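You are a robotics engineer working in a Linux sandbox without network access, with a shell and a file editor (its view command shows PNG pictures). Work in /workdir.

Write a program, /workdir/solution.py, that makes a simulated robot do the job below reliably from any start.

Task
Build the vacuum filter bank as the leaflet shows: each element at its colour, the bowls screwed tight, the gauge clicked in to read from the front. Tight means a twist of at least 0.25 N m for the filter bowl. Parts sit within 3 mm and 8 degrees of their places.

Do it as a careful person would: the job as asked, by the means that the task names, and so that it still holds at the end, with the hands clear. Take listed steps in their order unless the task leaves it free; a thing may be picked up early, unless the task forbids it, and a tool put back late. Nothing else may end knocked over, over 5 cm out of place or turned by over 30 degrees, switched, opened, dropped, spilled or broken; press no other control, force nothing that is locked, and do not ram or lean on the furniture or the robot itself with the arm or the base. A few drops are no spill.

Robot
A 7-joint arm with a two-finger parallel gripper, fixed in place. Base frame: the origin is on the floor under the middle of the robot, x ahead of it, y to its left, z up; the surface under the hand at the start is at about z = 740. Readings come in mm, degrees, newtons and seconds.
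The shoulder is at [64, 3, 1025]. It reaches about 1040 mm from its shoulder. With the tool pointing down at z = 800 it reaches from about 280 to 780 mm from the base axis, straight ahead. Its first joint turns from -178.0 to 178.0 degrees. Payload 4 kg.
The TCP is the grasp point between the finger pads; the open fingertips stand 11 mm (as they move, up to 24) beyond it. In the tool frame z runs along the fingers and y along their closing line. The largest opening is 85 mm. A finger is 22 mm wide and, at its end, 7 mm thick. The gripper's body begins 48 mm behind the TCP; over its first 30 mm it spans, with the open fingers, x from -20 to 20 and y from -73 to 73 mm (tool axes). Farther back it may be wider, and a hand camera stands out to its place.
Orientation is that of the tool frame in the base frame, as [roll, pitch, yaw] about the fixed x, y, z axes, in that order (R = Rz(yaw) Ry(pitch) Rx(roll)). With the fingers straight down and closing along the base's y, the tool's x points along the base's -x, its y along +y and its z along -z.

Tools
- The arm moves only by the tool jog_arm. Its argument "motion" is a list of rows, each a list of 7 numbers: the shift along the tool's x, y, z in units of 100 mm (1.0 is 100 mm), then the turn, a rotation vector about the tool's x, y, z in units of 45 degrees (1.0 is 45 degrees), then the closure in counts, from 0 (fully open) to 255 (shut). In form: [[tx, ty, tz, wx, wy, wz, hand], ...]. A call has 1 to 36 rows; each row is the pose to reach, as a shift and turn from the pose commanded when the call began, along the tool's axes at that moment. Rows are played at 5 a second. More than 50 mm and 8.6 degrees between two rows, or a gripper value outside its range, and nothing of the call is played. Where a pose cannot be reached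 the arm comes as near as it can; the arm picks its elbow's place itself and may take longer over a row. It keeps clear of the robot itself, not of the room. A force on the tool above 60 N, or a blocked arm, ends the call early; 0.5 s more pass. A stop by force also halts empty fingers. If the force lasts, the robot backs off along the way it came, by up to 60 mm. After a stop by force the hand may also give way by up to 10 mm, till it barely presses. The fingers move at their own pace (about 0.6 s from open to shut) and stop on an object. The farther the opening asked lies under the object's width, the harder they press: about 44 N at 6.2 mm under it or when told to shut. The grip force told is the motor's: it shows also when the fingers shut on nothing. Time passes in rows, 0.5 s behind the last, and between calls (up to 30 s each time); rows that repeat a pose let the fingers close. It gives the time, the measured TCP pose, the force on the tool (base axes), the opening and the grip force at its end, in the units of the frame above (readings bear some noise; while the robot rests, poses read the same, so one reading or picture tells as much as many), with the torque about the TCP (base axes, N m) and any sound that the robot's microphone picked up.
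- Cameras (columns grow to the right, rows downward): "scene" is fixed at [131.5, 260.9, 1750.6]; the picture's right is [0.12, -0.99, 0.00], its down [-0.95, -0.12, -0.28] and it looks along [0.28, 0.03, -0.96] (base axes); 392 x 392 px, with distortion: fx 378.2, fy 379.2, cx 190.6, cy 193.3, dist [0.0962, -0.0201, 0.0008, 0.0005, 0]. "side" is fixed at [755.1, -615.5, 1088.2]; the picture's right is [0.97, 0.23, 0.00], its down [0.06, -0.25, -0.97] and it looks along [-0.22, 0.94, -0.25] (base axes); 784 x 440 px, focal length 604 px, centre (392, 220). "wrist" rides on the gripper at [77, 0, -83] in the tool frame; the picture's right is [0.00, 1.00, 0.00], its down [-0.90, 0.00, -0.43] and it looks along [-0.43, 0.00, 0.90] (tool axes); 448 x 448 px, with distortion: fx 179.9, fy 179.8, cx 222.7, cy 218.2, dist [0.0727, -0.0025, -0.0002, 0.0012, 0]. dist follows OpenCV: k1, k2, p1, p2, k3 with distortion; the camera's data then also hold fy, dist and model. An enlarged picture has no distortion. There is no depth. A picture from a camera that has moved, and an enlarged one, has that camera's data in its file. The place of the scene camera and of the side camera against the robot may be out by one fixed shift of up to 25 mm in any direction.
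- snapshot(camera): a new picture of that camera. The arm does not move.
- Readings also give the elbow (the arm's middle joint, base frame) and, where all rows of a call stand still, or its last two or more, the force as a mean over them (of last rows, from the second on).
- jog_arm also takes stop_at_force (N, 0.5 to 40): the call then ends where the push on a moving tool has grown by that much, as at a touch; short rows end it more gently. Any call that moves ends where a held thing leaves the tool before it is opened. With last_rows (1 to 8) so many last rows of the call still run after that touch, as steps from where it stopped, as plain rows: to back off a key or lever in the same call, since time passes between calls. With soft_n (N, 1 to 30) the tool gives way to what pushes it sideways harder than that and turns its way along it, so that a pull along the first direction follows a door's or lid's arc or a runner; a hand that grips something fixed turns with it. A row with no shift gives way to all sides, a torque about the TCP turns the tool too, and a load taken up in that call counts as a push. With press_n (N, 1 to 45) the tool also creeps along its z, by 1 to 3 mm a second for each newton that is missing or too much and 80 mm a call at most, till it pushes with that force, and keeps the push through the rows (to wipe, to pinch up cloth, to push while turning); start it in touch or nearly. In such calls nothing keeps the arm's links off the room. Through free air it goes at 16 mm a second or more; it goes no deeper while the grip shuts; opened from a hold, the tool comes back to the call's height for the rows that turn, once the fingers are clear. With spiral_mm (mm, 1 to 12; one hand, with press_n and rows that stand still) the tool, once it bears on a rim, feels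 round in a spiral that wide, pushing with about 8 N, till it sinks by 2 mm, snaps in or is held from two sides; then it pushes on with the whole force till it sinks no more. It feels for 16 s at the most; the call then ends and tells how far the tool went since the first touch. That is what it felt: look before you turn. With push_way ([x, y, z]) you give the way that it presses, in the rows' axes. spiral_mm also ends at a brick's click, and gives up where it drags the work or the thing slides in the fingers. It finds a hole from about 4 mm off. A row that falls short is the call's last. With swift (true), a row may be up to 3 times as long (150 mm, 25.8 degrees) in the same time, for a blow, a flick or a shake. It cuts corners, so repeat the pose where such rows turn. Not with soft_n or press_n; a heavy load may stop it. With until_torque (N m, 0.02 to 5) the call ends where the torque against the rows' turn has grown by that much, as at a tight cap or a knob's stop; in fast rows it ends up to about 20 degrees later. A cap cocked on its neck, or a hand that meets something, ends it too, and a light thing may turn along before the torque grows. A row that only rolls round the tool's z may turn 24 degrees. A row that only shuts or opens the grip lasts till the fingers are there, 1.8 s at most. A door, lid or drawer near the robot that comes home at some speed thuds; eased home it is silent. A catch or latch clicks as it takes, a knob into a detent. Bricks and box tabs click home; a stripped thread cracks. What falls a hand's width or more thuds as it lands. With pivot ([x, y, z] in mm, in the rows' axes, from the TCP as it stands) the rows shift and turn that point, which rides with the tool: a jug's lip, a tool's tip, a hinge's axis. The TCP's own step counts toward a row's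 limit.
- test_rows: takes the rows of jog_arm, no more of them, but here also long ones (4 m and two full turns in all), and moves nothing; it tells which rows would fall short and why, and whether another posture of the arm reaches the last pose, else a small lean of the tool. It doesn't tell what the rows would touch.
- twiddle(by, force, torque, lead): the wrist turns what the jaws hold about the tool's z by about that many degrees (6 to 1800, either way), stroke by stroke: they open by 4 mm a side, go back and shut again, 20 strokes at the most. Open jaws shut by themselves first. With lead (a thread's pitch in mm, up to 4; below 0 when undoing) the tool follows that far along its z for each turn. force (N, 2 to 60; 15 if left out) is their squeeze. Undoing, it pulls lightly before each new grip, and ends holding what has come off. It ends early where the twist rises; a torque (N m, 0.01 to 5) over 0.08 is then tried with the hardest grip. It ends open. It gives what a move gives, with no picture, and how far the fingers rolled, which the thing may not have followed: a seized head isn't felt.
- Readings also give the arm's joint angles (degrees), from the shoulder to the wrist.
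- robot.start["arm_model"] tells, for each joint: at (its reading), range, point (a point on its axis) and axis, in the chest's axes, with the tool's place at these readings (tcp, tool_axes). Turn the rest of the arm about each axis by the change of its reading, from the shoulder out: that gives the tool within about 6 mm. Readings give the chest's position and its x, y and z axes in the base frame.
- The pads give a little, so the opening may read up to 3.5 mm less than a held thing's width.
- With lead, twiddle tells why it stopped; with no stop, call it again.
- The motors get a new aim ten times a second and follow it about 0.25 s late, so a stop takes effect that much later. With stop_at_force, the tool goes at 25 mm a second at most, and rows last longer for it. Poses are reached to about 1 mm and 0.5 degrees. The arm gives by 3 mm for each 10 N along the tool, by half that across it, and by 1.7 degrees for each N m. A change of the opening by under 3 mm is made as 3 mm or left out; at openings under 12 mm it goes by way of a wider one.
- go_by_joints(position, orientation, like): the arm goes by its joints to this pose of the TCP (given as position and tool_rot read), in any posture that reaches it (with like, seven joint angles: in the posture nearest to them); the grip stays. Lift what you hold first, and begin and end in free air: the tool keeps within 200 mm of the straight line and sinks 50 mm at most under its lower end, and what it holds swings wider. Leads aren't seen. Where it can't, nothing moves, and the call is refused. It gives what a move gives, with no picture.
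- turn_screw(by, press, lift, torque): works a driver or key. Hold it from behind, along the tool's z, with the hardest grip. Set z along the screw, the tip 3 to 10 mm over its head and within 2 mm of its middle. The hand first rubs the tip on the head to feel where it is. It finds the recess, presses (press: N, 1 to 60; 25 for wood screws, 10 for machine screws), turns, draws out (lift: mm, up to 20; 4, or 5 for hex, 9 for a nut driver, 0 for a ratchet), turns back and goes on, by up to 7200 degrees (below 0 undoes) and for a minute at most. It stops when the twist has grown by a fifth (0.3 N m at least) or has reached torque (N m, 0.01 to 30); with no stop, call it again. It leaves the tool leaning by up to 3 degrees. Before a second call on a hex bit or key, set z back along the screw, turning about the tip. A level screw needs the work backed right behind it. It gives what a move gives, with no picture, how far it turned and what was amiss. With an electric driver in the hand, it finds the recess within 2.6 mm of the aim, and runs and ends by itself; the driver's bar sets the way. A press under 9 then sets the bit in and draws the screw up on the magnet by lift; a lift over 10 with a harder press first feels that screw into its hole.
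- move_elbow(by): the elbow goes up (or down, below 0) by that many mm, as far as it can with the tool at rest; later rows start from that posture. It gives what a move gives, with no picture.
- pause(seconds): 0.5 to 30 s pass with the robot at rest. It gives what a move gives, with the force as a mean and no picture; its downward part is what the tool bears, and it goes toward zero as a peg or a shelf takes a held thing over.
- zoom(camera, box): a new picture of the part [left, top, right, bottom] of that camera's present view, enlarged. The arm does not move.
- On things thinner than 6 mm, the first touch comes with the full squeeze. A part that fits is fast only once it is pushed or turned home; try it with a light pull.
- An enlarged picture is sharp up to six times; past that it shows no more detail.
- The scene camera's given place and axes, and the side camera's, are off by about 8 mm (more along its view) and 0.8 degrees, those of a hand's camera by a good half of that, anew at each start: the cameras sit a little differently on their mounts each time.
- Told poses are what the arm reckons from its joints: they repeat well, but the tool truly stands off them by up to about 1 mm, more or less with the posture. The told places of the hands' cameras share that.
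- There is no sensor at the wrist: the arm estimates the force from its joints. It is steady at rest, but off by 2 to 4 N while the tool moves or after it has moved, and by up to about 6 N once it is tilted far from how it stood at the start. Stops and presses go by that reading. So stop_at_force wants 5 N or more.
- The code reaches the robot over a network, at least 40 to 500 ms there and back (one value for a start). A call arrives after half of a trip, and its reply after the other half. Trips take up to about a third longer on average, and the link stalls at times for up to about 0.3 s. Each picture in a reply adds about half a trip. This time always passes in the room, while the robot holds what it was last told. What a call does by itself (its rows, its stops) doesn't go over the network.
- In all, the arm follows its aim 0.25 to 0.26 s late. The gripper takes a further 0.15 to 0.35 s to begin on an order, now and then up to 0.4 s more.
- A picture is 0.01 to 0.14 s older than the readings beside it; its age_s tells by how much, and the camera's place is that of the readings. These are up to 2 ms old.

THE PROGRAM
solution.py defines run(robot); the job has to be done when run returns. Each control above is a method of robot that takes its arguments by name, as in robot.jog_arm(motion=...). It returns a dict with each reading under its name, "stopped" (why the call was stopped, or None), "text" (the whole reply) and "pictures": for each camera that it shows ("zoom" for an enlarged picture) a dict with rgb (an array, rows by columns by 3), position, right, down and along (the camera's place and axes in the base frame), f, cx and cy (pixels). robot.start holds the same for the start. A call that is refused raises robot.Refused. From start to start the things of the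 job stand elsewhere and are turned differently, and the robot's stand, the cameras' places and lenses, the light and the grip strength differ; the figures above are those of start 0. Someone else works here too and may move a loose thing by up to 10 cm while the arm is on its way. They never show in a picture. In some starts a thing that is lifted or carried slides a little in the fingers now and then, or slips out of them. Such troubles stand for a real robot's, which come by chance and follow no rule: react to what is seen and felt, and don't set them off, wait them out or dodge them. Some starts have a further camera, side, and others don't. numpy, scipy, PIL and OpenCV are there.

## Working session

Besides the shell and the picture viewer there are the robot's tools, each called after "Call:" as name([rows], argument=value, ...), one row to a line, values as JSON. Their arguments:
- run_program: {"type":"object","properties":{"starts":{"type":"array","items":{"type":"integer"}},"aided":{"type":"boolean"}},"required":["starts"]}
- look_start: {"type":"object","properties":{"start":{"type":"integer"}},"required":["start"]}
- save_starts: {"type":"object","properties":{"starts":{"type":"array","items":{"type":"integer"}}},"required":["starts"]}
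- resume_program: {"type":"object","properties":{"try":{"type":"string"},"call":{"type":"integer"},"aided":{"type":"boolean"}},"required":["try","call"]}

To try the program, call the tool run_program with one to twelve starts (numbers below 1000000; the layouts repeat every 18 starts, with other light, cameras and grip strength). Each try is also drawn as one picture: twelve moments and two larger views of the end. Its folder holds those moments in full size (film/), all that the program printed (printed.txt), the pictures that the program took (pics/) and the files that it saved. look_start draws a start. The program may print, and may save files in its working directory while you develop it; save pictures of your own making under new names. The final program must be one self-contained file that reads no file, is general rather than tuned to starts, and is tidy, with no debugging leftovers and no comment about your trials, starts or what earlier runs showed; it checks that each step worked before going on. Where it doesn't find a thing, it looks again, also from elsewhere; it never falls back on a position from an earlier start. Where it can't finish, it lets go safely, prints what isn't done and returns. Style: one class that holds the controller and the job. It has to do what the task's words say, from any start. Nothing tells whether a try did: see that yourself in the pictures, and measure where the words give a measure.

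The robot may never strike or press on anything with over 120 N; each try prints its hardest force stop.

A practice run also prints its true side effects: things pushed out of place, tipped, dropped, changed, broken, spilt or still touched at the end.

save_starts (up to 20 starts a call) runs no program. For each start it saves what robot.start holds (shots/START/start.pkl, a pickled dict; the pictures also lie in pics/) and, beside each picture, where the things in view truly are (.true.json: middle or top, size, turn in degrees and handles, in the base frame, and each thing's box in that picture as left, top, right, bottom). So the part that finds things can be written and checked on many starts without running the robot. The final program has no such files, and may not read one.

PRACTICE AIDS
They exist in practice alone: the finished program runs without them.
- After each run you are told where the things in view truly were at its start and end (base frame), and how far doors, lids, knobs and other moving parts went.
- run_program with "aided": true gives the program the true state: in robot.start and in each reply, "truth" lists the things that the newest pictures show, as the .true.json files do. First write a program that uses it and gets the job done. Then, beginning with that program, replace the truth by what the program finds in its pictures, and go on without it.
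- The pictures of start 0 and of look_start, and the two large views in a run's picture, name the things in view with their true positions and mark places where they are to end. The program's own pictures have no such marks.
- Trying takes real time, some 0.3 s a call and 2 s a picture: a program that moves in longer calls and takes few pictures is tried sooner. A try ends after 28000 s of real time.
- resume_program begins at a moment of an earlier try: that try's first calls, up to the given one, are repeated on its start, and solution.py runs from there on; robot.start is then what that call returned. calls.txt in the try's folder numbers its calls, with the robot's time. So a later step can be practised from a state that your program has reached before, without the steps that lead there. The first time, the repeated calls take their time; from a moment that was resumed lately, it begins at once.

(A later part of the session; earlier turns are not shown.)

```bash
cd /workdir && cat src/30_edges.py src/40_models.py src/45_parts.py
```

```text
# ---------------------------------------------------------------- shapes and their edges

def circle_points(x, y, radius, z, count):
    a = np.linspace(0, 2 * np.pi, count, endpoint=False) + 0.03
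    return np.stack([x + radius * np.cos(a), y + radius * np.sin(a), np.full_like(a, z)], 1)


def rectangle(x0, x1, y0, y1, z):
    corners = [(x0, y0, z), (x1, y0, z), (x1, y1, z), (x0, y1, z)]
    return list(zip(corners, corners[1:] + corners[:1]))


def make_shape(cylinders=(), circles=(), boxes=(), lines=(), glass=(), dome=None, bore=0.0):
    """A rigid shape, by what shows in pictures.

    cylinders and glass (which hides nothing): (x, y, radius, bottom, top), upright.
    circles: (x, y, radius, z).  boxes: (low corner, high corner).  lines: (from, to).
    dome: a rounded shoulder round the z axis (radius, z and size of the rounding).
    bore: the radius of a hole along the z axis that can be seen through.
    """
    points, tangents = [np.zeros((0, 3))], [np.zeros((0, 3))]
    for x, y, r, z in circles:
        points.append(circle_points(x, y, r, z, 24 if r < 7.3 else 36 if r < 14 else 56))
        tangents.append(np.cross(UP, points[-1] - (x, y, z)) / r)
    for start, end in lines:
        start, end = np.array(start, float), np.array(end, float)
        length = np.linalg.norm(end - start)
        f = np.linspace(0.08, 0.92, 6 if length < 32 else 14 if length < 130 else 30)[:, None]
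        points.append(start + f * (end - start))
        tangents.append(np.tile(unit(end - start), (len(f), 1)))
    cylinders, glass = (np.array(c, float).reshape(-1, 5) for c in (cylinders, glass))
    boxes = np.array(boxes, float).reshape(-1, 2, 3)
    corners = np.concatenate([boxes.reshape(-1, 3)] + [[(x - r, y - r, bottom), (x + r, y + r, top)]
                                                       for x, y, r, bottom, top in (*cylinders, *glass)])
    return Record(points=np.concatenate(points), tangents=np.concatenate(tangents), cylinders=cylinders, glass=glass,
                  boxes=boxes, dome=dome, bore=bore, bounds=np.array([corners.min(0), corners.max(0)]))


def hidden_by(shape, points, eye, grow=-0.3):
    """Which points have the shape between them and the eye (all in the shape's frame)."""
    ray = eye - points
    ray = np.where(np.abs(ray) < 1e-9, 1e-9, ray)
    hidden = np.zeros(len(points), bool)
    for x, y, r, bottom, top in shape.cylinders:
        a, b = (bottom - grow - points[:, 2]) / ray[:, 2], (top + grow - points[:, 2]) / ray[:, 2]
        enter, leave = np.maximum(np.minimum(a, b), 0.0), np.minimum(np.maximum(a, b), 1.0)
        flat = points[:, :2] - (x, y)
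        nearest = -(flat * ray[:, :2]).sum(1) / (ray[:, :2] ** 2).sum(1)
        passed = np.stack([np.minimum(np.maximum(nearest, enter), leave), enter, leave])
        radii = np.linalg.norm(flat + passed[..., None] * ray[:, :2], axis=2)
        hidden |= (enter < leave) & (radii[0] < r + grow) & (radii.max(0) > shape.bore - grow)
    for low, high in shape.boxes:
        a, b = (low - grow - points) / ray, (high + grow - points) / ray
        hidden |= np.maximum(np.minimum(a, b).max(1), 0.0) < np.minimum(np.maximum(a, b).min(1), 1.0)
    return hidden


def outline(shape, eye):
    """The shape's edge points and tangents, with its silhouettes, and which of them the eye sees."""
    points, tangents = [shape.points], [shape.tangents]
    for x, y, r, bottom, top in np.concatenate([shape.cylinders, shape.glass]):
        if top - bottom < 8.5:
            continue
        to_eye = eye[:2] - (x, y)
        distance = np.linalg.norm(to_eye)
        z = np.linspace(bottom + 1.5, top - 1.5, 5 if top - bottom < 25 else 14)
        for side in (-1, 1):
            a = math.atan2(to_eye[1], to_eye[0]) + side * math.acos(min(1.0, r / max(distance, 1e-6)))
            reach = r if distance > r + 0.1 * abs(eye[2]) else 0.0
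            points.append(np.stack([np.full_like(z, x + reach * math.cos(a)),
                                    np.full_like(z, y + reach * math.sin(a)), z], 1))
            tangents.append(np.tile(UP if reach else 0 * UP, (len(z), 1)))
    if shape.dome:
        r, z, size = shape.dome
        out = circle_points(0, 0, 1, 0, 56)
        to_eye = eye - (r + size / 2) * out - (z + size / 2) * UP
        slope = np.arctan(-(to_eye * out).sum(1) / np.where(to_eye[:, 2] == 0, 1e-9, to_eye[:, 2]))[:, None]
        points.append((r + size * np.cos(slope)) * out + (z + size * np.sin(slope)) * UP)
        tangents.append(np.cross(UP, out) * (slope > 0))
    points, tangents = np.concatenate(points), np.concatenate(tangents)
    return points, tangents, tangents.any(1) & ~hidden_by(shape, points, eye)


def unhidden(view, points, blockers):
    """Which base-frame points lie in the picture with none of the blockers (shape, pose) before them."""
    pixels = project(view, points)
    seen = inside(view, pixels) & (sample(view.open, pixels) > 0.5)
    for shape, T in blockers:
        back = inverse(T)
        seen[seen] = ~hidden_by(shape, apply(back, points[seen]), apply(back, view.camera[:3, 3]), grow=0.3)
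    return seen


def visible_edges(shape, T, view, blockers=()):
    """Base-frame points and tangents of a placed shape's edges that show in a view, and their share."""
    points, tangents, seen = outline(shape, apply(inverse(T), view.camera[:3, 3]))
    points, tangents = apply(T, points[seen]), tangents[seen] @ T[:3, :3].T
    seen = unhidden(view, points, blockers)
    return points[seen], tangents[seen], seen.mean() if len(seen) else 0.0


def pixels_per_mm(view, points):
    return view.focal[0] / np.linalg.norm(points - view.camera[:3, 3], axis=-1)


def edge_normals(view, points, tangents):
    """Pixels of base-frame edge points and the edges' normals in the picture."""
    pixels = project(view, points)
    along = unit(project(view, points + 0.2 * tangents) - pixels)
    return pixels, np.stack([-along[:, 1], along[:, 0]], 1)


def nearest_edges(view, pixels, normals, reach):
    """Search along each normal, up to reach pixels, for an edge that runs the same way.

    Gives the offsets of the edges found and a weight for each, from 0 to 1.
    """
    steps = np.arange(-math.ceil(reach) - 1, math.ceil(reach) + 1.1, 0.5)
    along = np.stack([normals[:, 1], -normals[:, 0]], 1)
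    grid = (pixels[:, None, None] + steps[None, :, None, None] * normals[:, None, None]
            + np.array([-1.5, 0.0, 1.5])[None, None, :, None] * along[:, None, None])
    gx, gy = sample(view.gx, grid).mean(2), sample(view.gy, grid).mean(2)
    across = np.linalg.norm(gx * normals[:, None, :1] + gy * normals[:, None, 1:], axis=2)
    askew = np.linalg.norm(gx * along[:, None, :1] + gy * along[:, None, 1:], axis=2)
    left, mid, right = across[:, :-2], across[:, 1:-1], across[:, 2:]
    quality = mid ** 2 / (mid ** 2 + 8 * askew[:, 1:-1] ** 2 + view.faint ** 2)
    merit = np.where((mid >= left) & (mid > right), quality * mid ** 0.3, 0.0)
    merit *= np.exp(-0.5 * (steps[1:-1] / (0.7 * reach)) ** 2)
    at = np.arange(len(pixels)), merit.argmax(1)
    bend = np.minimum(left[at] - 2 * mid[at] + right[at], -1e-6)
    offsets = steps[1:-1][at[1]] + 0.25 * np.clip((left[at] - right[at]) / bend, -1, 1)
    return offsets, np.where(merit[at] > 0, quality[at], 0.0)


def match_edges(shape, T, view, blockers, reach):
    """Pair a placed shape's edge points with edges of the picture up to reach mm away."""
    points, tangents, share = visible_edges(shape, T, view, blockers)
    if len(points) < 4:
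        return None
    pixels, normals = edge_normals(view, points, tangents)
    scale = pixels_per_mm(view, points)
    offsets, weights = nearest_edges(view, pixels, normals, float(np.clip(reach * scale.mean(), 2.0, 40.0)))
    return Record(view=view, points=points, normals=normals, found=pixels + offsets[:, None] * normals,
                  offsets=offsets, weights=weights, scale=scale, share=share)


def misfit(match, points, camera=None):
    """Distances (mm) of points from the picture's edges that they were paired with."""
    return ((project(match.view, points, camera) - match.found) * match.normals).sum(1) / match.scale


def robust_step(residuals, weights, spread, offset, width):
    """One robust Gauss-Newton step for residuals(step), with a prior of that spread on offset + step."""
    r = residuals(np.zeros(len(spread)))
    J = np.stack([(residuals(step) - r) / 0.01 for step in 0.01 * np.eye(len(spread))], 1)
    prior, step = 1.0 / np.square(spread), np.zeros(len(spread))
    for soft in (2.0 * width, width, width):
        w = weights / (1 + ((r + J @ step) / soft) ** 2) / max(0.6, width) ** 2
        step = -np.linalg.solve(J.T @ (J * w[:, None]) + np.diag(prior), J.T @ (w * r) + prior * offset)
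    return step


def fit(shape, T, views, spread, reaches, blockers=lambda view: (), pivot=(0.0, 0.0, 0.0)):
    """Move a pose till the shape's edges lie on those of the views.

    spread: how far it may be off, as x, y, z (mm) and turns about these axes (degrees) through pivot.
    """
    middle = apply(T, pivot)

    def mover(v):
        return shift(*(middle + v[:3])) @ turn(*v[3:]) @ shift(*-middle)

    state = np.zeros(6)
    for reach in reaches:
        matches = [match_edges(shape, mover(state) @ T, view, blockers(view), reach) for view in views]
        matches = [match for match in matches if match]
        if not matches:
            break
        undo = inverse(mover(state))

        def residuals(step):
            change = mover(state + step) @ undo
            return np.concatenate([misfit(match, apply(change, match.points)) for match in matches])

        width = max(0.3 * reach, 0.4 / matches[0].scale.mean())
        state = state + robust_step(residuals, np.concatenate([m.weights for m in matches]), spread, state, width)
    return mover(state) @ T


def edge_support(shape, T, view, blockers=(), tolerance=0.6):
    """How well the picture bears out a placed shape's edges, from 0 to 1.

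    Edges of every direction have to be there, and a good share of the shape has to be in view.
    """
    match = match_edges(shape, T, view, blockers, 1.5 * tolerance)
    if match is None:
        return 0.0
    borne = match.weights * np.exp(-0.5 * (match.offsets / np.maximum(tolerance * match.scale, 1.1)) ** 2)
    by_direction = np.linalg.solve(match.normals.T @ match.normals + np.eye(2), (match.normals.T * borne) @ match.normals)
    return float((borne.mean() + np.linalg.eigvals(by_direction).real.min()) / 2 * min(1.0, match.share / 0.6))


def blanked(view, things):
    """A copy of a view in which the places of these shapes are left out."""
    free = view.open.copy()
    for shape, T in things:
        pieces = [np.array(list(itertools.product(*box.T))) for box in shape.boxes]
        pieces += [np.concatenate([circle_points(x, y, r, z, 16) for z in (bottom, top)])
                   for x, y, r, bottom, top in (*shape.cylinders, *shape.glass)]
        for points in (apply(T, piece) for piece in pieces):
            hull = cv2.convexHull(np.clip(project(view, points), -4000, 4000).round().astype(np.int32))
            cv2.fillConvexPoly(free, hull, 0.0)
            cv2.polylines(free, [hull], True, 0.0, int(min(3 + 2 * pixels_per_mm(view, points[0]), 15)))
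    return Record(**{**vars(view), "open": free})


def direction_map(view, blur):
    """Per pixel, the direction of the edge there as a unit vector of the doubled angle; nil where flat."""
    xx, yy, xy = ((a * b).sum(2) for a, b in ((view.gx, view.gx), (view.gy, view.gy), (view.gx, view.gy)))
    field = np.dstack([xx - yy, 2 * xy]) * (view.open / (xx + yy + (1.5 * view.faint) ** 2))[..., None]
    field = cv2.GaussianBlur(field, (0, 0), blur)
    return np.pad((field[..., 0] + 1j * field[..., 1]).astype(np.complex64), 1)


def search(shape, attitudes, places, view, field, count, apart):
    """Try the shape in each attitude (a pose) at each place; gives the best poses that are apart."""
    if not len(places):
        return []
    eye, axes = view.camera[:3, 3], view.camera[:3, :3]
    cell = 0.22 * np.linalg.norm(places.mean(0) - eye)
    cells = np.unique(np.floor((places[:, :2] - places[:, :2].min(0)) / cell), axis=0, return_inverse=True)[1].ravel()
    scores = np.zeros((len(attitudes), len(places)), np.float32)
    for members in (np.flatnonzero(cells == k) for k in range(cells.max() + 1)):
        middle = places[members].mean(0)
        moves = ((places[members] - middle) @ axes).astype(np.float32)[:, None]
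        for k, attitude in enumerate(attitudes):
            T = shift(*middle) @ attitude
            points, tangents, seen = outline(shape, apply(inverse(T), eye))
            chosen = np.flatnonzero(seen)[::1 + seen.sum() // 100]
            points = apply(T, points[chosen])
            normals = edge_normals(view, points, tangents[chosen] @ T[:3, :3].T)[1]
            v = ((points - eye) @ axes).astype(np.float32) + moves
            depth = np.maximum(v[..., 2], 1.0)
            column, row = (np.clip(v[..., i] / depth * float(view.focal[i]) + float(view.centre[i] + 1.5),
                                   0, int(view.size[i]) + 1).astype(np.int32) for i in (0, 1))
            wanted = ((normals[:, 0] - 1j * normals[:, 1]) ** 2).astype(np.complex64)
            main = (wanted * wanted.sum().conjugate()).real > 0
            halves = np.stack([wanted * half / max(half.sum(), 8) for half in (main, ~main)], 1).astype(np.complex64)
            borne = (field.take(row * field.shape[1] + column) @ halves).real
            scores[k, members] = borne.mean(1) + borne.min(1)
    found, turns = [], np.array([a[:3, :3] for a in attitudes])
    for _ in range(count):
        k, at = np.unravel_index(scores.argmax(), scores.shape)
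        if scores[k, at] <= 0:
            break
        found.append((float(scores[k, at]), shift(*places[at]) @ attitudes[k]))
        alike = np.einsum("nij,ij->n", turns, turns[k]) > 1 + 2 * math.cos(math.radians(35))
        scores[np.ix_(alike, np.linalg.norm(places - places[at], axis=1) < apart)] = 0
    return found


# ---------------------------------------------------------------- the things of the job
# Manifold, boards and leaflet: x to the right and y to the back as seen from the front, z up from the table.
# Parts: z along the axis, from the end that goes down.

TABLE_Z = 740.0
BOARD_TOP, STAND_TOP = 8.0, 18.0
STATIONS = (-102.0, -25.0, 52.0)
SOCKET_X = 114.9
SEATS, SOCKET = (*STATIONS, SOCKET_X), len(STATIONS)
BAR_TOP, BOSS_TOP, SPIGOT_TOP, SOCKET_TOP = 30.8, 45.0, 61.0, 43.6


def label_points(x):
    """Points of a station's label that its writing leaves free."""
    return np.array([(x + dx, y, 8.2) for dx in np.linspace(-25, 25, 7) for y in (-50.8, -37.4)])


MANIFOLD = make_shape(
    cylinders=[c for x in STATIONS for c in ((x, 0, 20.4, BAR_TOP, 42.6), (x, 0, 18.55, 42.6, BOSS_TOP),
                                             (x, 0, 4.76, BOSS_TOP, 59.7))] + [(SOCKET_X, 0, 9.6, BAR_TOP, SOCKET_TOP)],
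    circles=[c for x in STATIONS for c in ((x, 0, 20.4, 42.6), (x, 0, 18.55, BOSS_TOP), (x, 0, 4.76, 59.7))]
    + [(SOCKET_X, 0, 9.6, SOCKET_TOP), (SOCKET_X, 0, 5.37, SOCKET_TOP)],
    boxes=[((-134.3, -31.2, 8), (132.5, 31.2, BAR_TOP)), ((-141.5, -56, 0), (137.5, 55.5, 7.5))],
    lines=[line for x in STATIONS for line in rectangle(x - 28, x + 28, -52.5, -35.7, 8.2)]
    + rectangle(-141.5, 137.5, -56, 55.5, 7.5))

BOARD = make_shape(boxes=[((-130, -120, 0), (130, 120, BOARD_TOP))],
                   lines=rectangle(-129.8, 129.8, -119.8, 119.8, 7.75) + rectangle(-55.1, 55.1, -117.3, -105, 8.1))
BOARD_RIM = make_shape(boxes=[((x0, y0, 0), (x1, y1, BOARD_TOP)) for (x0, y0, _), (x1, y1, _) in rectangle(-130, 130, -120, 120, 0)])
BOARD_LABEL = ((-55, -117, 0), (55, -105, BOARD_TOP))
RING_STANDS = make_shape(
    cylinders=[c for x in (-85, 0, 85) for c in ((x, -66, 23, 8, 15), (x, -66, 18, 15, 21), (x, 8, 4.5, 8, 17.5))],
    circles=[(x, -66, 18.1, 21) for x in (-85, 0, 85)], boxes=[BOARD_LABEL])
GAUGE_BLOCK = make_shape(cylinders=[(0, -50, 17.5, 8, 22)], boxes=[BOARD_LABEL])

LEAFLET_LEAN = turn(x=62.0)
LEAFLET = make_shape(
    boxes=[((-210, 0, -6), (210, 300, -0.5)), ((-150, 40, -120), (150, 240, -6))],
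    lines=rectangle(-210, 210, 0, 300, 0) + [((-202, y, 0), (202, y, 0)) for y in (136, 264)]
    + [((x, 8, 0), (x, 264, 0)) for x in (-101, 0, 101)])


def make_kind(name, shape, paint, rests, width, wall, bites, hover, entry, seat, lands=4.0, either_way=False):
    """A kind of part.

    paint: circles (radius, z) on the surface that bears its colour.  rests: the tilts that it can come to rest in.
    width, wall: its width between the jaws and the stretch of its axis that has this width.
    bites: where on its axis the pads take it and how far their tips pass that point, the best first.
    hover, entry, seat: the heights of its foot over the table where its mate shows under it, where it meets it
    and where it is home.  lands: how far over home it may come to rest once it has found its mate.
    either_way: its two ends are alike.
    """
    skin = [circle_points(0, 0, r, z, 16) for _, _, r, bottom, top in (*shape.cylinders, *shape.glass)
            for z in np.linspace(bottom, top, 2 + int((top - bottom) / 10))]
    skin, height = np.concatenate(skin), shape.bounds[1, 2]
    return Record(name=name, shape=shape, paint=np.concatenate([circle_points(0, 0, r, z, 24) for r, z in paint]),
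                  rests=rests, width=width, wall=wall, bites=bites, hover=hover, entry=entry, seat=seat,
                  lands=lands, either_way=either_way,
                  height=height, middle=height / 2 * UP, skin=skin, balls=np.column_stack([skin, np.zeros(len(skin))]),
                  other_way=shift(z=height) @ turn(y=180), size=float(np.linalg.norm(np.ptp(shape.bounds, axis=0)[1:])))


def hollow(outer, inner, height, bevel=0.0):
    return make_shape(cylinders=[(0, 0, outer, 0, height)], bore=inner if height < inner else 0.0,
                      circles=[(0, 0, r, z) for r in (outer, inner) for z in (bevel, height - bevel)])


RING = make_kind(
    "seal ring", hollow(26.0, 20.8, 5.0, bevel=0.7), paint=[(23.4, 0), (23.4, 5)], rests=(0, 25, 50), either_way=True,
    width=52.0, wall=(0, 5), bites=[], hover=76.0, entry=BOSS_TOP, seat=BAR_TOP)
TUBE = make_kind(
    "core tube", hollow(7.9, 5.25, 50.0), paint=[(6.5, 0), (6.5, 50)], rests=(0, 90), either_way=True,
    width=16.0, wall=(0, 50), bites=[(37, 10), (34, 4), (32, 1), (32, -2), (20, 0)], hover=80.0, entry=SPIGOT_TOP, seat=BOSS_TOP)
ELEMENT = make_kind(
    "filter element", hollow(16.15, 9.1, 42.0), paint=[(12.5, 0), (16.0, 21), (12.5, 42)], rests=(0, 18, 90), either_way=True,
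    width=32.9, wall=(0, 42), bites=[(31, 10), (29, 4)], hover=150.0, entry=BOSS_TOP + TUBE.height, seat=BOSS_TOP)
BOWL = make_kind(
    "filter bowl",
    make_shape(cylinders=[(0, 0, 25.8, 0, 12.1)], glass=[(0, 0, 24.5, 12.1, 60), (0, 0, 22, 60, 68.4)],
               dome=(15.5, 60, 9), circles=[(0, 0, r, z) for r in (25.8, 21.2) for z in (0, 12.1)]),
    paint=[(23.4, 0), (25.8, 6), (23.4, 12.1)], rests=(0, 91, 180),
    width=49.0, wall=(13, 60), bites=[(47, 9), (40, 8)], hover=125.0, entry=BOSS_TOP, seat=BAR_TOP + RING.height, lands=7.0)
GAUGE = make_kind(
    "vacuum gauge",
    make_shape(cylinders=[(0, 0, 19.9, 17.5, 34), (0, 0, 18, 34, 35), (0, 0, 7, 11, 17.5), (0, 0, 4.9, 0, 11)],
               circles=[(0, 0, 18, 35), (0, 0, 19.75, 34), (0, 0, 19.75, 17.5), (0, 0, 4.9, 0)]),
    paint=[(5, 35), (12, 35)], rests=(0, 50, 90, 180),
    width=40.0, wall=(17.5, 34), bites=[(26, 10), (26, 5)], hover=70.0, entry=SOCKET_TOP, seat=SOCKET_TOP - 11.0)
KINDS = (RING, TUBE, ELEMENT, BOWL, GAUGE)
NEEDLE_AT_REST = 210.0
THREAD_PITCH, THREAD_TURN = 2.0, 1080.0


def seat_of(kind, station):
    return shift(SEATS[station], 0.0, kind.seat)


def at_home(home, T):
    """Whether a part at T sits in the seat that is at home."""
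    off = twist_of(inverse(home) @ T)[0]
    return np.hypot(*off[:2]) < 2.0 and abs(off[2]) < 2.2 and angle_between(T[:3, 2], UP) < 5.0


def middle_of(kind, T):
    return apply(T, kind.middle)


def set_on_origin(kind, T):
    """The shift that brings a part's middle over the origin and its lowest point to height nil."""
    return shift(*-middle_of(kind, T)[:2], -apply(T, kind.skin)[:, 2].min())
```

```bash
cd /workdir && cat src/50_find.py src/60_arm.py src/65_grip.py
```

```text
# ---------------------------------------------------------------- finding things in pictures

def colour_at(view, points):
    return sample(view.rgb, project(view, points))


def label_colours(view, T):
    """The colour of each station's label, for a manifold at T."""
    eye, colours = apply(inverse(T), view.camera[:3, 3]), []
    for points in map(label_points, STATIONS):
        hidden = hidden_by(MANIFOLD, points, eye)
        colours.append(np.median(colour_at(view, apply(T, points if hidden.all() else points[~hidden])), axis=0))
    return np.array(colours)


def level_places(view, step, mask=None, z=TABLE_Z):
    """Places on the table, step pixels apart, that the view shows (where a mask is set)."""
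    pixels = np.stack(np.meshgrid(np.arange(0, view.size[0], step), np.arange(0, view.size[1], step)), -1)
    pixels = pixels.reshape(-1, 2)
    if mask is not None:
        pixels = pixels[sample(mask.astype(np.float32), pixels) > 0.5]
    places = on_level(view, pixels, z)
    places[:, 2] = TABLE_Z
    distance = np.hypot(places[:, 0], places[:, 1])
    return places[(distance > 240) & (distance < 1020) & (places[:, 0] > -0.35 * distance)]


def find_level(shape, view, places, yaws, lean=np.eye(4), loose=0.01):
    """Poses of a large thing that stands level on the table, the best borne out first: (support, pose)."""
    scale = float(pixels_per_mm(view, places.mean(0))) if len(places) else 1.0
    attitudes, blockers, results = [turn(z=yaw) @ lean for yaw in yaws], [view.hand], []
    for _, T in search(shape, attitudes, places, view, direction_map(view, max(1.5, 3 * scale)), 8, 25.0):
        T = fit(shape, T, [view], (15, 15, loose, 0.01, 0.01, 5), (8, 6, 4, 3, 2), lambda _: blockers)
        results.append((edge_support(shape, T, view, blockers, tolerance=1.5), T))
    return sorted(results, key=lambda result: -result[0])


def find_manifold(view, least):
    """The manifold's pose in a wide view, with at least that support and a label at each station, or None."""
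    step = max(3, int(6 * pixels_per_mm(view, on_level(view, view.size / 2, TABLE_Z))))
    for support, T in find_level(MANIFOLD, view, level_places(view, step), range(0, 360, 5), loose=15.0):
        labels = label_colours(view, T) + 3.0
        bare = colour_at(view, apply(T, [((a + b) / 2, -44, 8) for a, b in zip(STATIONS, STATIONS[1:])])).mean(0) + 3.0
        contrasts = np.linalg.norm(np.log(labels / bare), axis=1)
        if support > least and contrasts.min() > 0.2 and np.ptp(tint(labels), axis=0).min() > 0.3:
            return T
    return None


def calibrate(views, poses, T, blockers):
    """Fit the hand camera's true seat and the manifold's pose T to views of it from several sides.

    poses: the manifold's pose as each view alone shows it.  Gives the seat, in the told camera's frame, and T.
    """
    spread, state = (8, 8, 12, 1, 1, 1, 20, 20, 2, 0.05, 0.05, 5), np.zeros(12)

    def unpack(v):
        return shift(*v[:3]) @ turn(*v[3:6]), shift(*v[6:9]) @ T @ turn(*v[9:])

    for reach in (1.5, 1.2, 1.0, 0.7):
        matches = [match_edges(MANIFOLD, at, view, blockers(view), reach) for view, at in zip(views, poses)]
        local = [apply(inverse(at), match.points) for match, at in zip(matches, poses)]

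        def residuals(step):
            seat, placed = unpack(state + step)
            return np.concatenate([misfit(match, apply(placed, points), match.view.told @ seat)
                                   for match, points in zip(matches, local)])

        for width in (4.0, 1.0, 0.4):
            state = state + robust_step(residuals, np.concatenate([m.weights for m in matches]), spread, state, width)
        seat, placed = unpack(state)
        poses = [placed] * len(views)
        for view in views:
            view.camera = view.told @ seat
    return seat, placed


def ground(points, fixtures):
    """The height of what lies under each point: the table or a fixed thing on it."""
    z = np.full(len(points), TABLE_Z)
    for shape, T in fixtures:
        local = apply(inverse(T), points)[:, :2]
        for low, high in shape.boxes:
            over = np.all((local > low[:2]) & (local < high[:2]), axis=1)
            z[over] = np.maximum(z[over], TABLE_Z + high[2])
    return z


def tint(colour):
    """A colour's red and blue against its green, whatever its brightness."""
    red, green, blue = np.moveaxis(np.asarray(colour) + 0.02, -1, 0)
    return np.stack([np.log(red / green), np.log(blue / green)], -1)


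def part_colour(kind, T, view, blockers=()):
    """The colour that a part at T shows, or None where its coloured surface is out of sight."""
    points = apply(T, kind.paint[~hidden_by(kind.shape, kind.paint, apply(inverse(T), view.camera[:3, 3]))])
    points = points[unhidden(view, points, blockers)] if len(points) else points
    return np.median(colour_at(view, points), axis=0) if len(points) > 5 else None


def station_for(colour, labels):
    """The number of the station whose label has this colour, or a paler one of its hue; None if there is none."""
    white = labels[labels.min(1).argmax()]
    wanted, shown = tint(labels / white), tint(colour / white)
    wanted *= np.clip(wanted @ shown / ((wanted ** 2).sum(1) + 1e-6), 1.0, 3.0)[:, None]
    gaps = np.linalg.norm(shown - wanted, axis=1) / (0.25 + 0.4 * np.linalg.norm(wanted, axis=1))
    k = int(gaps.argmin())
    return k if gaps[k] < 1 and colour.max() > 0.3 * labels[k].max() else None


def right_colour(kind, colour, labels):
    """Whether a part of that kind can have the colour, in the light that the labels show."""
    if colour is None:
        return kind in (TUBE, GAUGE)
    if kind is ELEMENT:
        return station_for(colour, labels) is not None
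    shade = colour / labels[labels.min(1).argmax()]
    if kind is RING:
        return tint(shade)[0] > 0.5
    plain = np.linalg.norm(tint(shade)) < 0.45
    return plain and (shade.mean() < 0.9 if kind is BOWL else shade.mean() > 0.3 if kind is GAUGE else True)


def find_parts(kind, view, fixtures, labels, near=None, within=None):
    """Poses in which a view may show a part of that kind, the best borne out first: (support, pose)."""
    scale = float(pixels_per_mm(view, on_level(view, view.size / 2, TABLE_Z)))
    field, blockers, found = direction_map(view, max(1.0, 1.2 * scale)), [view.hand], []
    busy = cv2.blur(np.abs(field[1:-1, 1:-1]), (1 + int(1.3 * kind.width * scale),) * 2) > 0.06
    for tilt in kind.rests:
        rest, level = set_on_origin(kind, turn(y=tilt)) @ turn(y=tilt), tilt % 180 == 0
        step = max(2, round((1.8 if level and kind is TUBE else 2.8) * scale))
        places = level_places(view, step, busy, TABLE_Z + 4 + apply(rest, kind.middle)[2])
        if near is not None:
            places = places[np.linalg.norm(places[:, :2] - near[:2], axis=1) < within]
        places[:, 2] = ground(places, fixtures)
        count = 1 + int(35 * math.sin(math.radians(tilt))) // (2 if kind.either_way and tilt == 90 else 1)
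        attitudes = [turn(z=yaw) @ rest for yaw in np.arange(count) / count * (180 if kind.either_way and tilt == 90 else 360)]
        for _, T in search(kind.shape, attitudes, places, view, field, 5, 0.6 * kind.width):
            lean = 0.01 if level else 4.0
            T = fit(kind.shape, T, [view], (4, 4, 2.0 * scale, lean, lean, 6), (3, 2, 1.5, 1), lambda _: blockers, kind.middle)
            if right_colour(kind, part_colour(kind, T, view, blockers), labels):
                found.append((edge_support(kind.shape, T, view, blockers) * (1 - tilt / 900), T))
    return sorted(found, key=lambda result: -result[0])


def at_true_height(kind, T, views, blockers):
    """A pose seen in the first view, slid along its line of sight to where the views bear it out best."""
    sight = views[0].camera[:3, 3] - middle_of(kind, T)
    poses = [shift(*(rise * sight / sight[2])) @ T for rise in range(-12, 50, 2)]
    return max(poses, key=lambda P: sum(edge_support(kind.shape, P, view, blockers(view), 1.0) for view in views))


def settle(kind, T, views, blockers):
    """A part's pose fitted to close views, and its support; one that fits as well upright is taken to be so."""
    def support(P):
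        return np.mean([edge_support(kind.shape, P, view, blockers(view), 0.5) for view in views])

    T = fit(kind.shape, T, views, (5, 5, 8, 12, 12, 12), (3, 2, 1.5, 1, 0.7, 0.6), blockers, kind.middle)
    if kind.either_way and T[2, 2] < 0:
        T = T @ kind.other_way
    tilt = angle_between(T[:3, 2], UP)
    if tilt < 15.0:
        upright = shift(*middle_of(kind, T)) @ turn(z=heading(T[:3, 0])) @ shift(*-kind.middle)
        upright = fit(kind.shape, upright, views, (2, 2, 3, 0.001, 0.001, 0.001), (2, 1.5, 1, 0.7, 0.6), blockers)
        if tilt < 2.5 or support(upright) > support(T) - 0.02:
            T, levels = upright, TABLE_Z + np.array([0.0, BOARD_TOP, STAND_TOP])
            T[2, 3] = next((level for level in levels if abs(T[2, 3] - level) < 1.8), T[2, 3])
    return T, support(T)


def read_dial(T, view):
    """The gauge's pose with its -y toward the dial's foot, going by the red needle; None if that does not show."""
    angles = np.radians(np.arange(0, 360, 1.0))[:, None]
    radii = np.linspace(5, 12, 15)
    points = apply(T, np.stack([radii * np.cos(angles), radii * np.sin(angles), 0 * angles * radii + GAUGE.height], -1))
    if angle_between(T[:3, 2], view.camera[:3, 3] - T[:3, 3]) > 65 or not unhidden(view, points[:, -1], [view.hand]).all():
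        return None
    redness = tint(colour_at(view, points) + 10.0)[..., 0].mean(1)
    redness -= np.median(redness)
    if redness.max() < 0.15:
        return None
    weights = np.maximum(redness - 0.5 * redness.max(), 0.0)
    return T @ turn(z=math.degrees(np.angle(weights @ np.exp(1j * angles[:, 0]))) - NEEDLE_AT_REST)


# ---------------------------------------------------------------- the hand and the arm

POINT_DOWN = pose(np.diag([1.0, -1.0, -1.0]))
FULL_OPENING = 85.2


def counts_for(opening):
    return float(np.clip((FULL_OPENING - opening) / 0.3335, 0, 255))


def tip_reach(opening):
    """How far the fingertips stand beyond the TCP; they swing forward as they shut."""
    return 11.0 + math.sqrt(57.5 ** 2 - (37.0 - (85.4 - opening) / 2) ** 2) - 44.0


def hand_boxes(opening):
    """The hand in the tool frame: (low corner, high corner, margin wanted round it)."""
    h, tip = opening / 2, tip_reach(opening)
    finger = [(11, h, h + 7, tip - 38, tip, 0.0), (8, h + 7, h + 13.5, tip - 38, tip - 5, 0.5),
              (14, h - 1, h + 31, tip - 58, tip - 38, 1.5), (19.5, max(h - 16, 0), max(h + 30, 52), -72, tip - 54, 3.0)]
    boxes = [((-x, min(s * y0, s * y1), z0), (x, max(s * y0, s * y1), z1), margin)
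             for x, y0, y1, z0, z1, margin in finger for s in (-1, 1)]
    return boxes + [((-20, -70, -108), (20, 70, -62), 4.0), ((-54, -38, -140), (38, 38, -92), 5.0),
                    ((64, -15, -114), (100, 15, -80), 6.0), ((38, -49, -172), (78, 49, -138), 6.0)]


def hand_shape(opening):
    """What of the hand can stand in the hand camera's way."""
    return make_shape(boxes=[box[:2] for box in hand_boxes(opening)[:-3]])


def finger_sides(opening):
    """The long edges of the fingertips' pale sides, which face the hand camera."""
    h, tip = opening / 2, tip_reach(opening)
    return make_shape(boxes=[((0, 0, -200), (1, 1, -199))],
                      lines=[((11, s * (h + y), tip - 34), (11, s * (h + y), tip - 1)) for s in (-1, 1) for y in (1.5, 6.8)])


def box_points(low, high, spacing):
    grid = np.stack(np.meshgrid(*(np.linspace(a, b, 1 + math.ceil((b - a) / spacing)) for a, b in zip(low, high))), -1)
    grid = grid.reshape(-1, 3)
    return grid[(np.isclose(grid, low) | np.isclose(grid, high)).any(1)]


@functools.lru_cache(maxsize=None)
def hand_balls(opening):
    """The hand and the wrist as balls in the tool frame: rows of x, y, z, radius."""
    balls = [(0, 0, z, 52.0) for z in range(-170, -331, -40)]
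    for low, high, margin in hand_boxes(opening):
        balls += [(*point, margin) for point in box_points(low, high, 4.5 + 3.0 * margin)]
    return np.array(balls, float)


def shape_distance(shape, points):
    """Distance of points (in the shape's frame) from the shape; below nil inside it."""
    distance = np.full(len(points), np.inf)
    for x, y, r, bottom, top in np.concatenate([shape.cylinders, shape.glass]):
        out = np.hypot(points[:, 0] - x, points[:, 1] - y) - r
        over = np.abs(points[:, 2] - (bottom + top) / 2) - (top - bottom) / 2
        distance = np.minimum(distance, np.hypot(np.maximum(out, 0), np.maximum(over, 0))
                              + np.minimum(np.maximum(out, over), 0))
    for low, high in shape.boxes:
        out = np.abs(points - (low + high) / 2) - (high - low) / 2
        distance = np.minimum(distance, np.linalg.norm(np.maximum(out, 0), axis=1) + np.minimum(out.max(1), 0))
    return distance


def clearance(balls, poses, things, enough=20.0):
    """The least gap, up to enough, between balls carried through poses and the things (shape, pose)."""
    points = np.concatenate([apply(T, balls[:, :3]) for T in poses])
    radii = np.tile(balls[:, 3], len(poses))
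    least = enough
    for shape, T in things:
        local = apply(inverse(T), points)
        near = np.all(np.abs(local - shape.bounds.mean(0)) - radii[:, None] < np.ptp(shape.bounds, axis=0) / 2 + least, 1)
        if near.any():
            least = min(least, float((shape_distance(shape, local[near]) - radii[near]).min()))
    return least


def arm_measures(start):
    """Shoulder place, link lengths and joint ranges from the robot's own arm model."""
    model, chest = start["arm_model"], np.array(start["chest position"], float)
    points = np.array(model["point"] + [model["tcp"]], float)
    upper, fore, hand = (np.linalg.norm(points[b] - points[a]) for a, b in ((1, 3), (3, 5), (5, 7)))
    return Record(shoulder=chest + (*points[0, :2], points[1, 2]), upper=upper, fore=fore, hand=hand,
                  ranges=np.array(model["range"], float))


def postures(arm, tools):
    """For tool poses: the easiest elbow-up joint angles, and their strain (infinite where out of reach)."""
    tools = np.asarray(tools).reshape(-1, 4, 4)
    wrist = tools[:, :3, 3] - arm.hand * tools[:, :3, 2] - arm.shoulder
    span = np.linalg.norm(wrist, axis=1)
    bend = np.arccos(np.clip((span ** 2 - arm.upper ** 2 - arm.fore ** 2) / (2 * arm.upper * arm.fore), -1, 1))
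    lift = np.arccos(wrist[:, 2] / span) - np.arctan2(arm.fore * np.sin(bend), arm.upper + arm.fore * np.cos(bend))
    swing = np.arctan2(wrist[:, 1], wrist[:, 0])
    upright = Rotation.from_euler("ZY", np.stack([swing, lift], 1))
    elbow = Rotation.from_rotvec(bend[:, None] * (0, 1, 0))
    best, least = np.zeros((len(tools), 7)), np.full(len(tools), np.inf)
    for swivel in (0, -15, 15, -30, 30):
        upper = Rotation.from_rotvec(unit(wrist) * math.radians(swivel)) * upright
        u = upper.as_matrix()
        w = (upper * elbow).inv().as_matrix() @ tools[:, :3, :3] * (-1, -1, 1)
        back = np.where(u[:, 0, 2] * np.cos(swing) + u[:, 1, 2] * np.sin(swing) < 0, -1.0, 1.0)
        q = np.degrees(np.stack([
            np.arctan2(back * u[:, 1, 2], back * u[:, 0, 2]), back * np.arccos(np.clip(u[:, 2, 2], -1, 1)),
            -np.arctan2(back * u[:, 2, 1], -back * u[:, 2, 0]), bend, -np.arctan2(w[:, 1, 2], w[:, 0, 2]),
            np.arccos(np.clip(w[:, 2, 2], -1, 1)), -np.arctan2(w[:, 2, 1], -w[:, 2, 0])], 1))
        room = np.minimum(q - arm.ranges[:, 0], arm.ranges[:, 1] - q) - (20, 10, 20, 6, 40, 6, 20)
        room = np.column_stack([room, q[:, 5] - 12, q[:, 3] - 17])
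        strain = ((np.maximum(1 - room / 25, 0) ** 2).sum(1) * 1.5 + (q[:, 6] / 130) ** 2 + (q[:, 4] / 120) ** 2
                  + (swivel / 25) ** 2)
        strain = np.where(room.min(1) < 0, np.inf, strain)
        better = strain < least
        best[better], least[better] = q[better], strain[better]
    return best, least


def stance(arm, T):
    """A tool pose as bearing and distance from the shoulder, height, lean (two angles) and spin."""
    offset = T[:3, 3] - arm.shoulder
    local = turn(z=-heading(offset)) @ pose(T[:3, :3]) @ POINT_DOWN
    lean = unit(np.cross(UP, local[:3, 2])) * angle_between(UP, local[:3, 2])
    spin = heading((turn(*-lean) @ local)[:3, 0])
    return np.array([heading(offset), np.hypot(*offset[:2]), T[2, 3], lean[0], lean[1], spin])


def stance_pose(arm, bearing, distance, height, lean_x=0.0, lean_y=0.0, spin=0.0):
    return (shift(*arm.shoulder[:2]) @ turn(z=bearing) @ shift(distance, 0, height)
            @ turn(lean_x, lean_y) @ turn(z=spin) @ POINT_DOWN)


def within_reach(arm, T):
    """The pose drawn in toward the robot as far as the arm's length demands."""
    wrist = T[:3, 3] - arm.hand * T[:3, 2] - arm.shoulder
    allowed = math.sqrt(max((arm.upper + arm.fore - 6.0) ** 2 - wrist[2] ** 2, 0.0))
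    return shift(*-unit(wrist[:2]) * max(np.hypot(*wrist[:2]) - allowed, 0.0)) @ T


def between(A, B, f):
    """The pose a fraction f of the way from A to B."""
    move, rotation = twist_of(inverse(A) @ B)
    return A @ shift(*(f * move)) @ turn(*(f * rotation))


def pace(way, step):
    """Poses along a way, one for each row, at most step mm apart, starting and ending gently."""
    legs = [twist_of(inverse(A) @ B) for A, B in zip(way, way[1:])]
    marks = np.cumsum([0.0] + [max(np.linalg.norm(move) / step, np.linalg.norm(rotation) / 7.5, 1e-6)
                               for move, rotation in legs])
    speeds = np.ones(max(1, math.ceil(marks[-1])))
    if marks[-1] > 2:
        speeds = np.concatenate([[0.35, 0.7], speeds[2:], [0.7, 0.35]])
    rows = np.interp(np.cumsum(speeds) / speeds.sum() * marks[-1], marks, np.arange(len(way)))
    return [between(way[k], way[k + 1], at - k) for at in rows for k in [min(int(at), len(way) - 2)]]


# ---------------------------------------------------------------- ways to hold a part

PAD_HALF_WIDTH, PAD_LENGTH = 11.0, 36.0
JAW_PLAY, SQUEEZE, APPROACH = 11.0, 12.0, 85.0
STEEPEST = 77.0
RING_WALL = 9.0
HOLD_VIEW = 170.0

# How a part may have moved between the pads: the spread of its pose, the swings to try, and the doubt about it.
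SLIPS = (((0.02, 0.25, 3, 0.02, 0.02, 0.02), (0,), 0.0), ((3, 0.25, 3, 0.3, 5, 0.3), (0, -9, 9, -22, 22), 0.1))
RING_SLIPS = (((2, 0.25, 1, 5, 5, 5), (0, -9, 9, -22, 22), 0.0),)


def make_grip(T, width, cost, lean=0.0, short=0.0, slack=0.0):
    """A way to hold a part: the tool's pose in the part's frame and the width between the pads.

    lean: of the fingers from the part's axis.  short: how far over its seat the part has to be let go.
    slack: how far the rounded fingertips may seem to reach into what the part rests on.
    """
    return Record(pose=T, width=width, cost=cost, lean=lean, short=short, slack=slack, play=min(JAW_PLAY, width - 1.5))


def ring_grips():
    """A ring is taken by its wall, so that it stays round: on its stand with the outer finger slanting under it."""
    def by_wall(side, tilt, depth):
        return (shift(z=RING.height / 2) @ POINT_DOWN @ shift(y=23.3 * side) @ turn(x=tilt * side)
                @ shift(y=-1.5 * side, z=depth - tip_reach(RING_WALL)))

    return [grip for side in (-1, 1) for grip in (make_grip(by_wall(side, 32.0, 5.3), RING_WALL, 0.0, short=11.5, slack=4.0),
                                                  make_grip(by_wall(side, 0.0, 2.2), RING_WALL, 3.0, short=25.5, slack=0.5))]


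def grips_for(kind):
    """Ways to take a part."""
    if kind is RING:
        return ring_grips()
    low, high = kind.wall
    axis, tips, grips = np.linspace(low, high, 50)[:, None] * UP, tip_reach(kind.width), []
    for lean, (rank, (at, depth)) in itertools.product(range(-150, 151, 15), enumerate(kind.bites)):
        T = shift(z=at) @ turn(y=lean) @ POINT_DOWN @ shift(z=depth - tips)
        x, _, z = apply(inverse(T), axis).T
        on_pad = (np.abs(x) < PAD_HALF_WIDTH) & (z < tips) & (z > tips - PAD_LENGTH)
        if on_pad.mean() >= min(10.0 / (high - low), 0.75):
            grips.append(make_grip(T, kind.width, 0.5 * rank, abs(lean)))
    return grips


def slant(tool):
    """How far the fingers point off straight down."""
    return angle_between(tool[:3, 2], -UP)


def presenting(kind, in_hand, lying=False):
    """The tool pose that stands a held part on the origin, or lays it there."""
    axis = (POINT_DOWN @ in_hand)[:3, 2]
    goal = unit(axis * (1, 1, 0)) if lying else UP
    tool = turn(*unit(np.cross(axis, goal)) * angle_between(axis, goal)) @ POINT_DOWN
    return set_on_origin(kind, tool @ in_hand) @ tool


def facing_hand(kind, in_hand):
    """A held part's pose, named so that a part with like ends has its top toward the hand."""
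    return in_hand @ kind.other_way if kind.either_way and in_hand[2, 2] > 0 else in_hand
```

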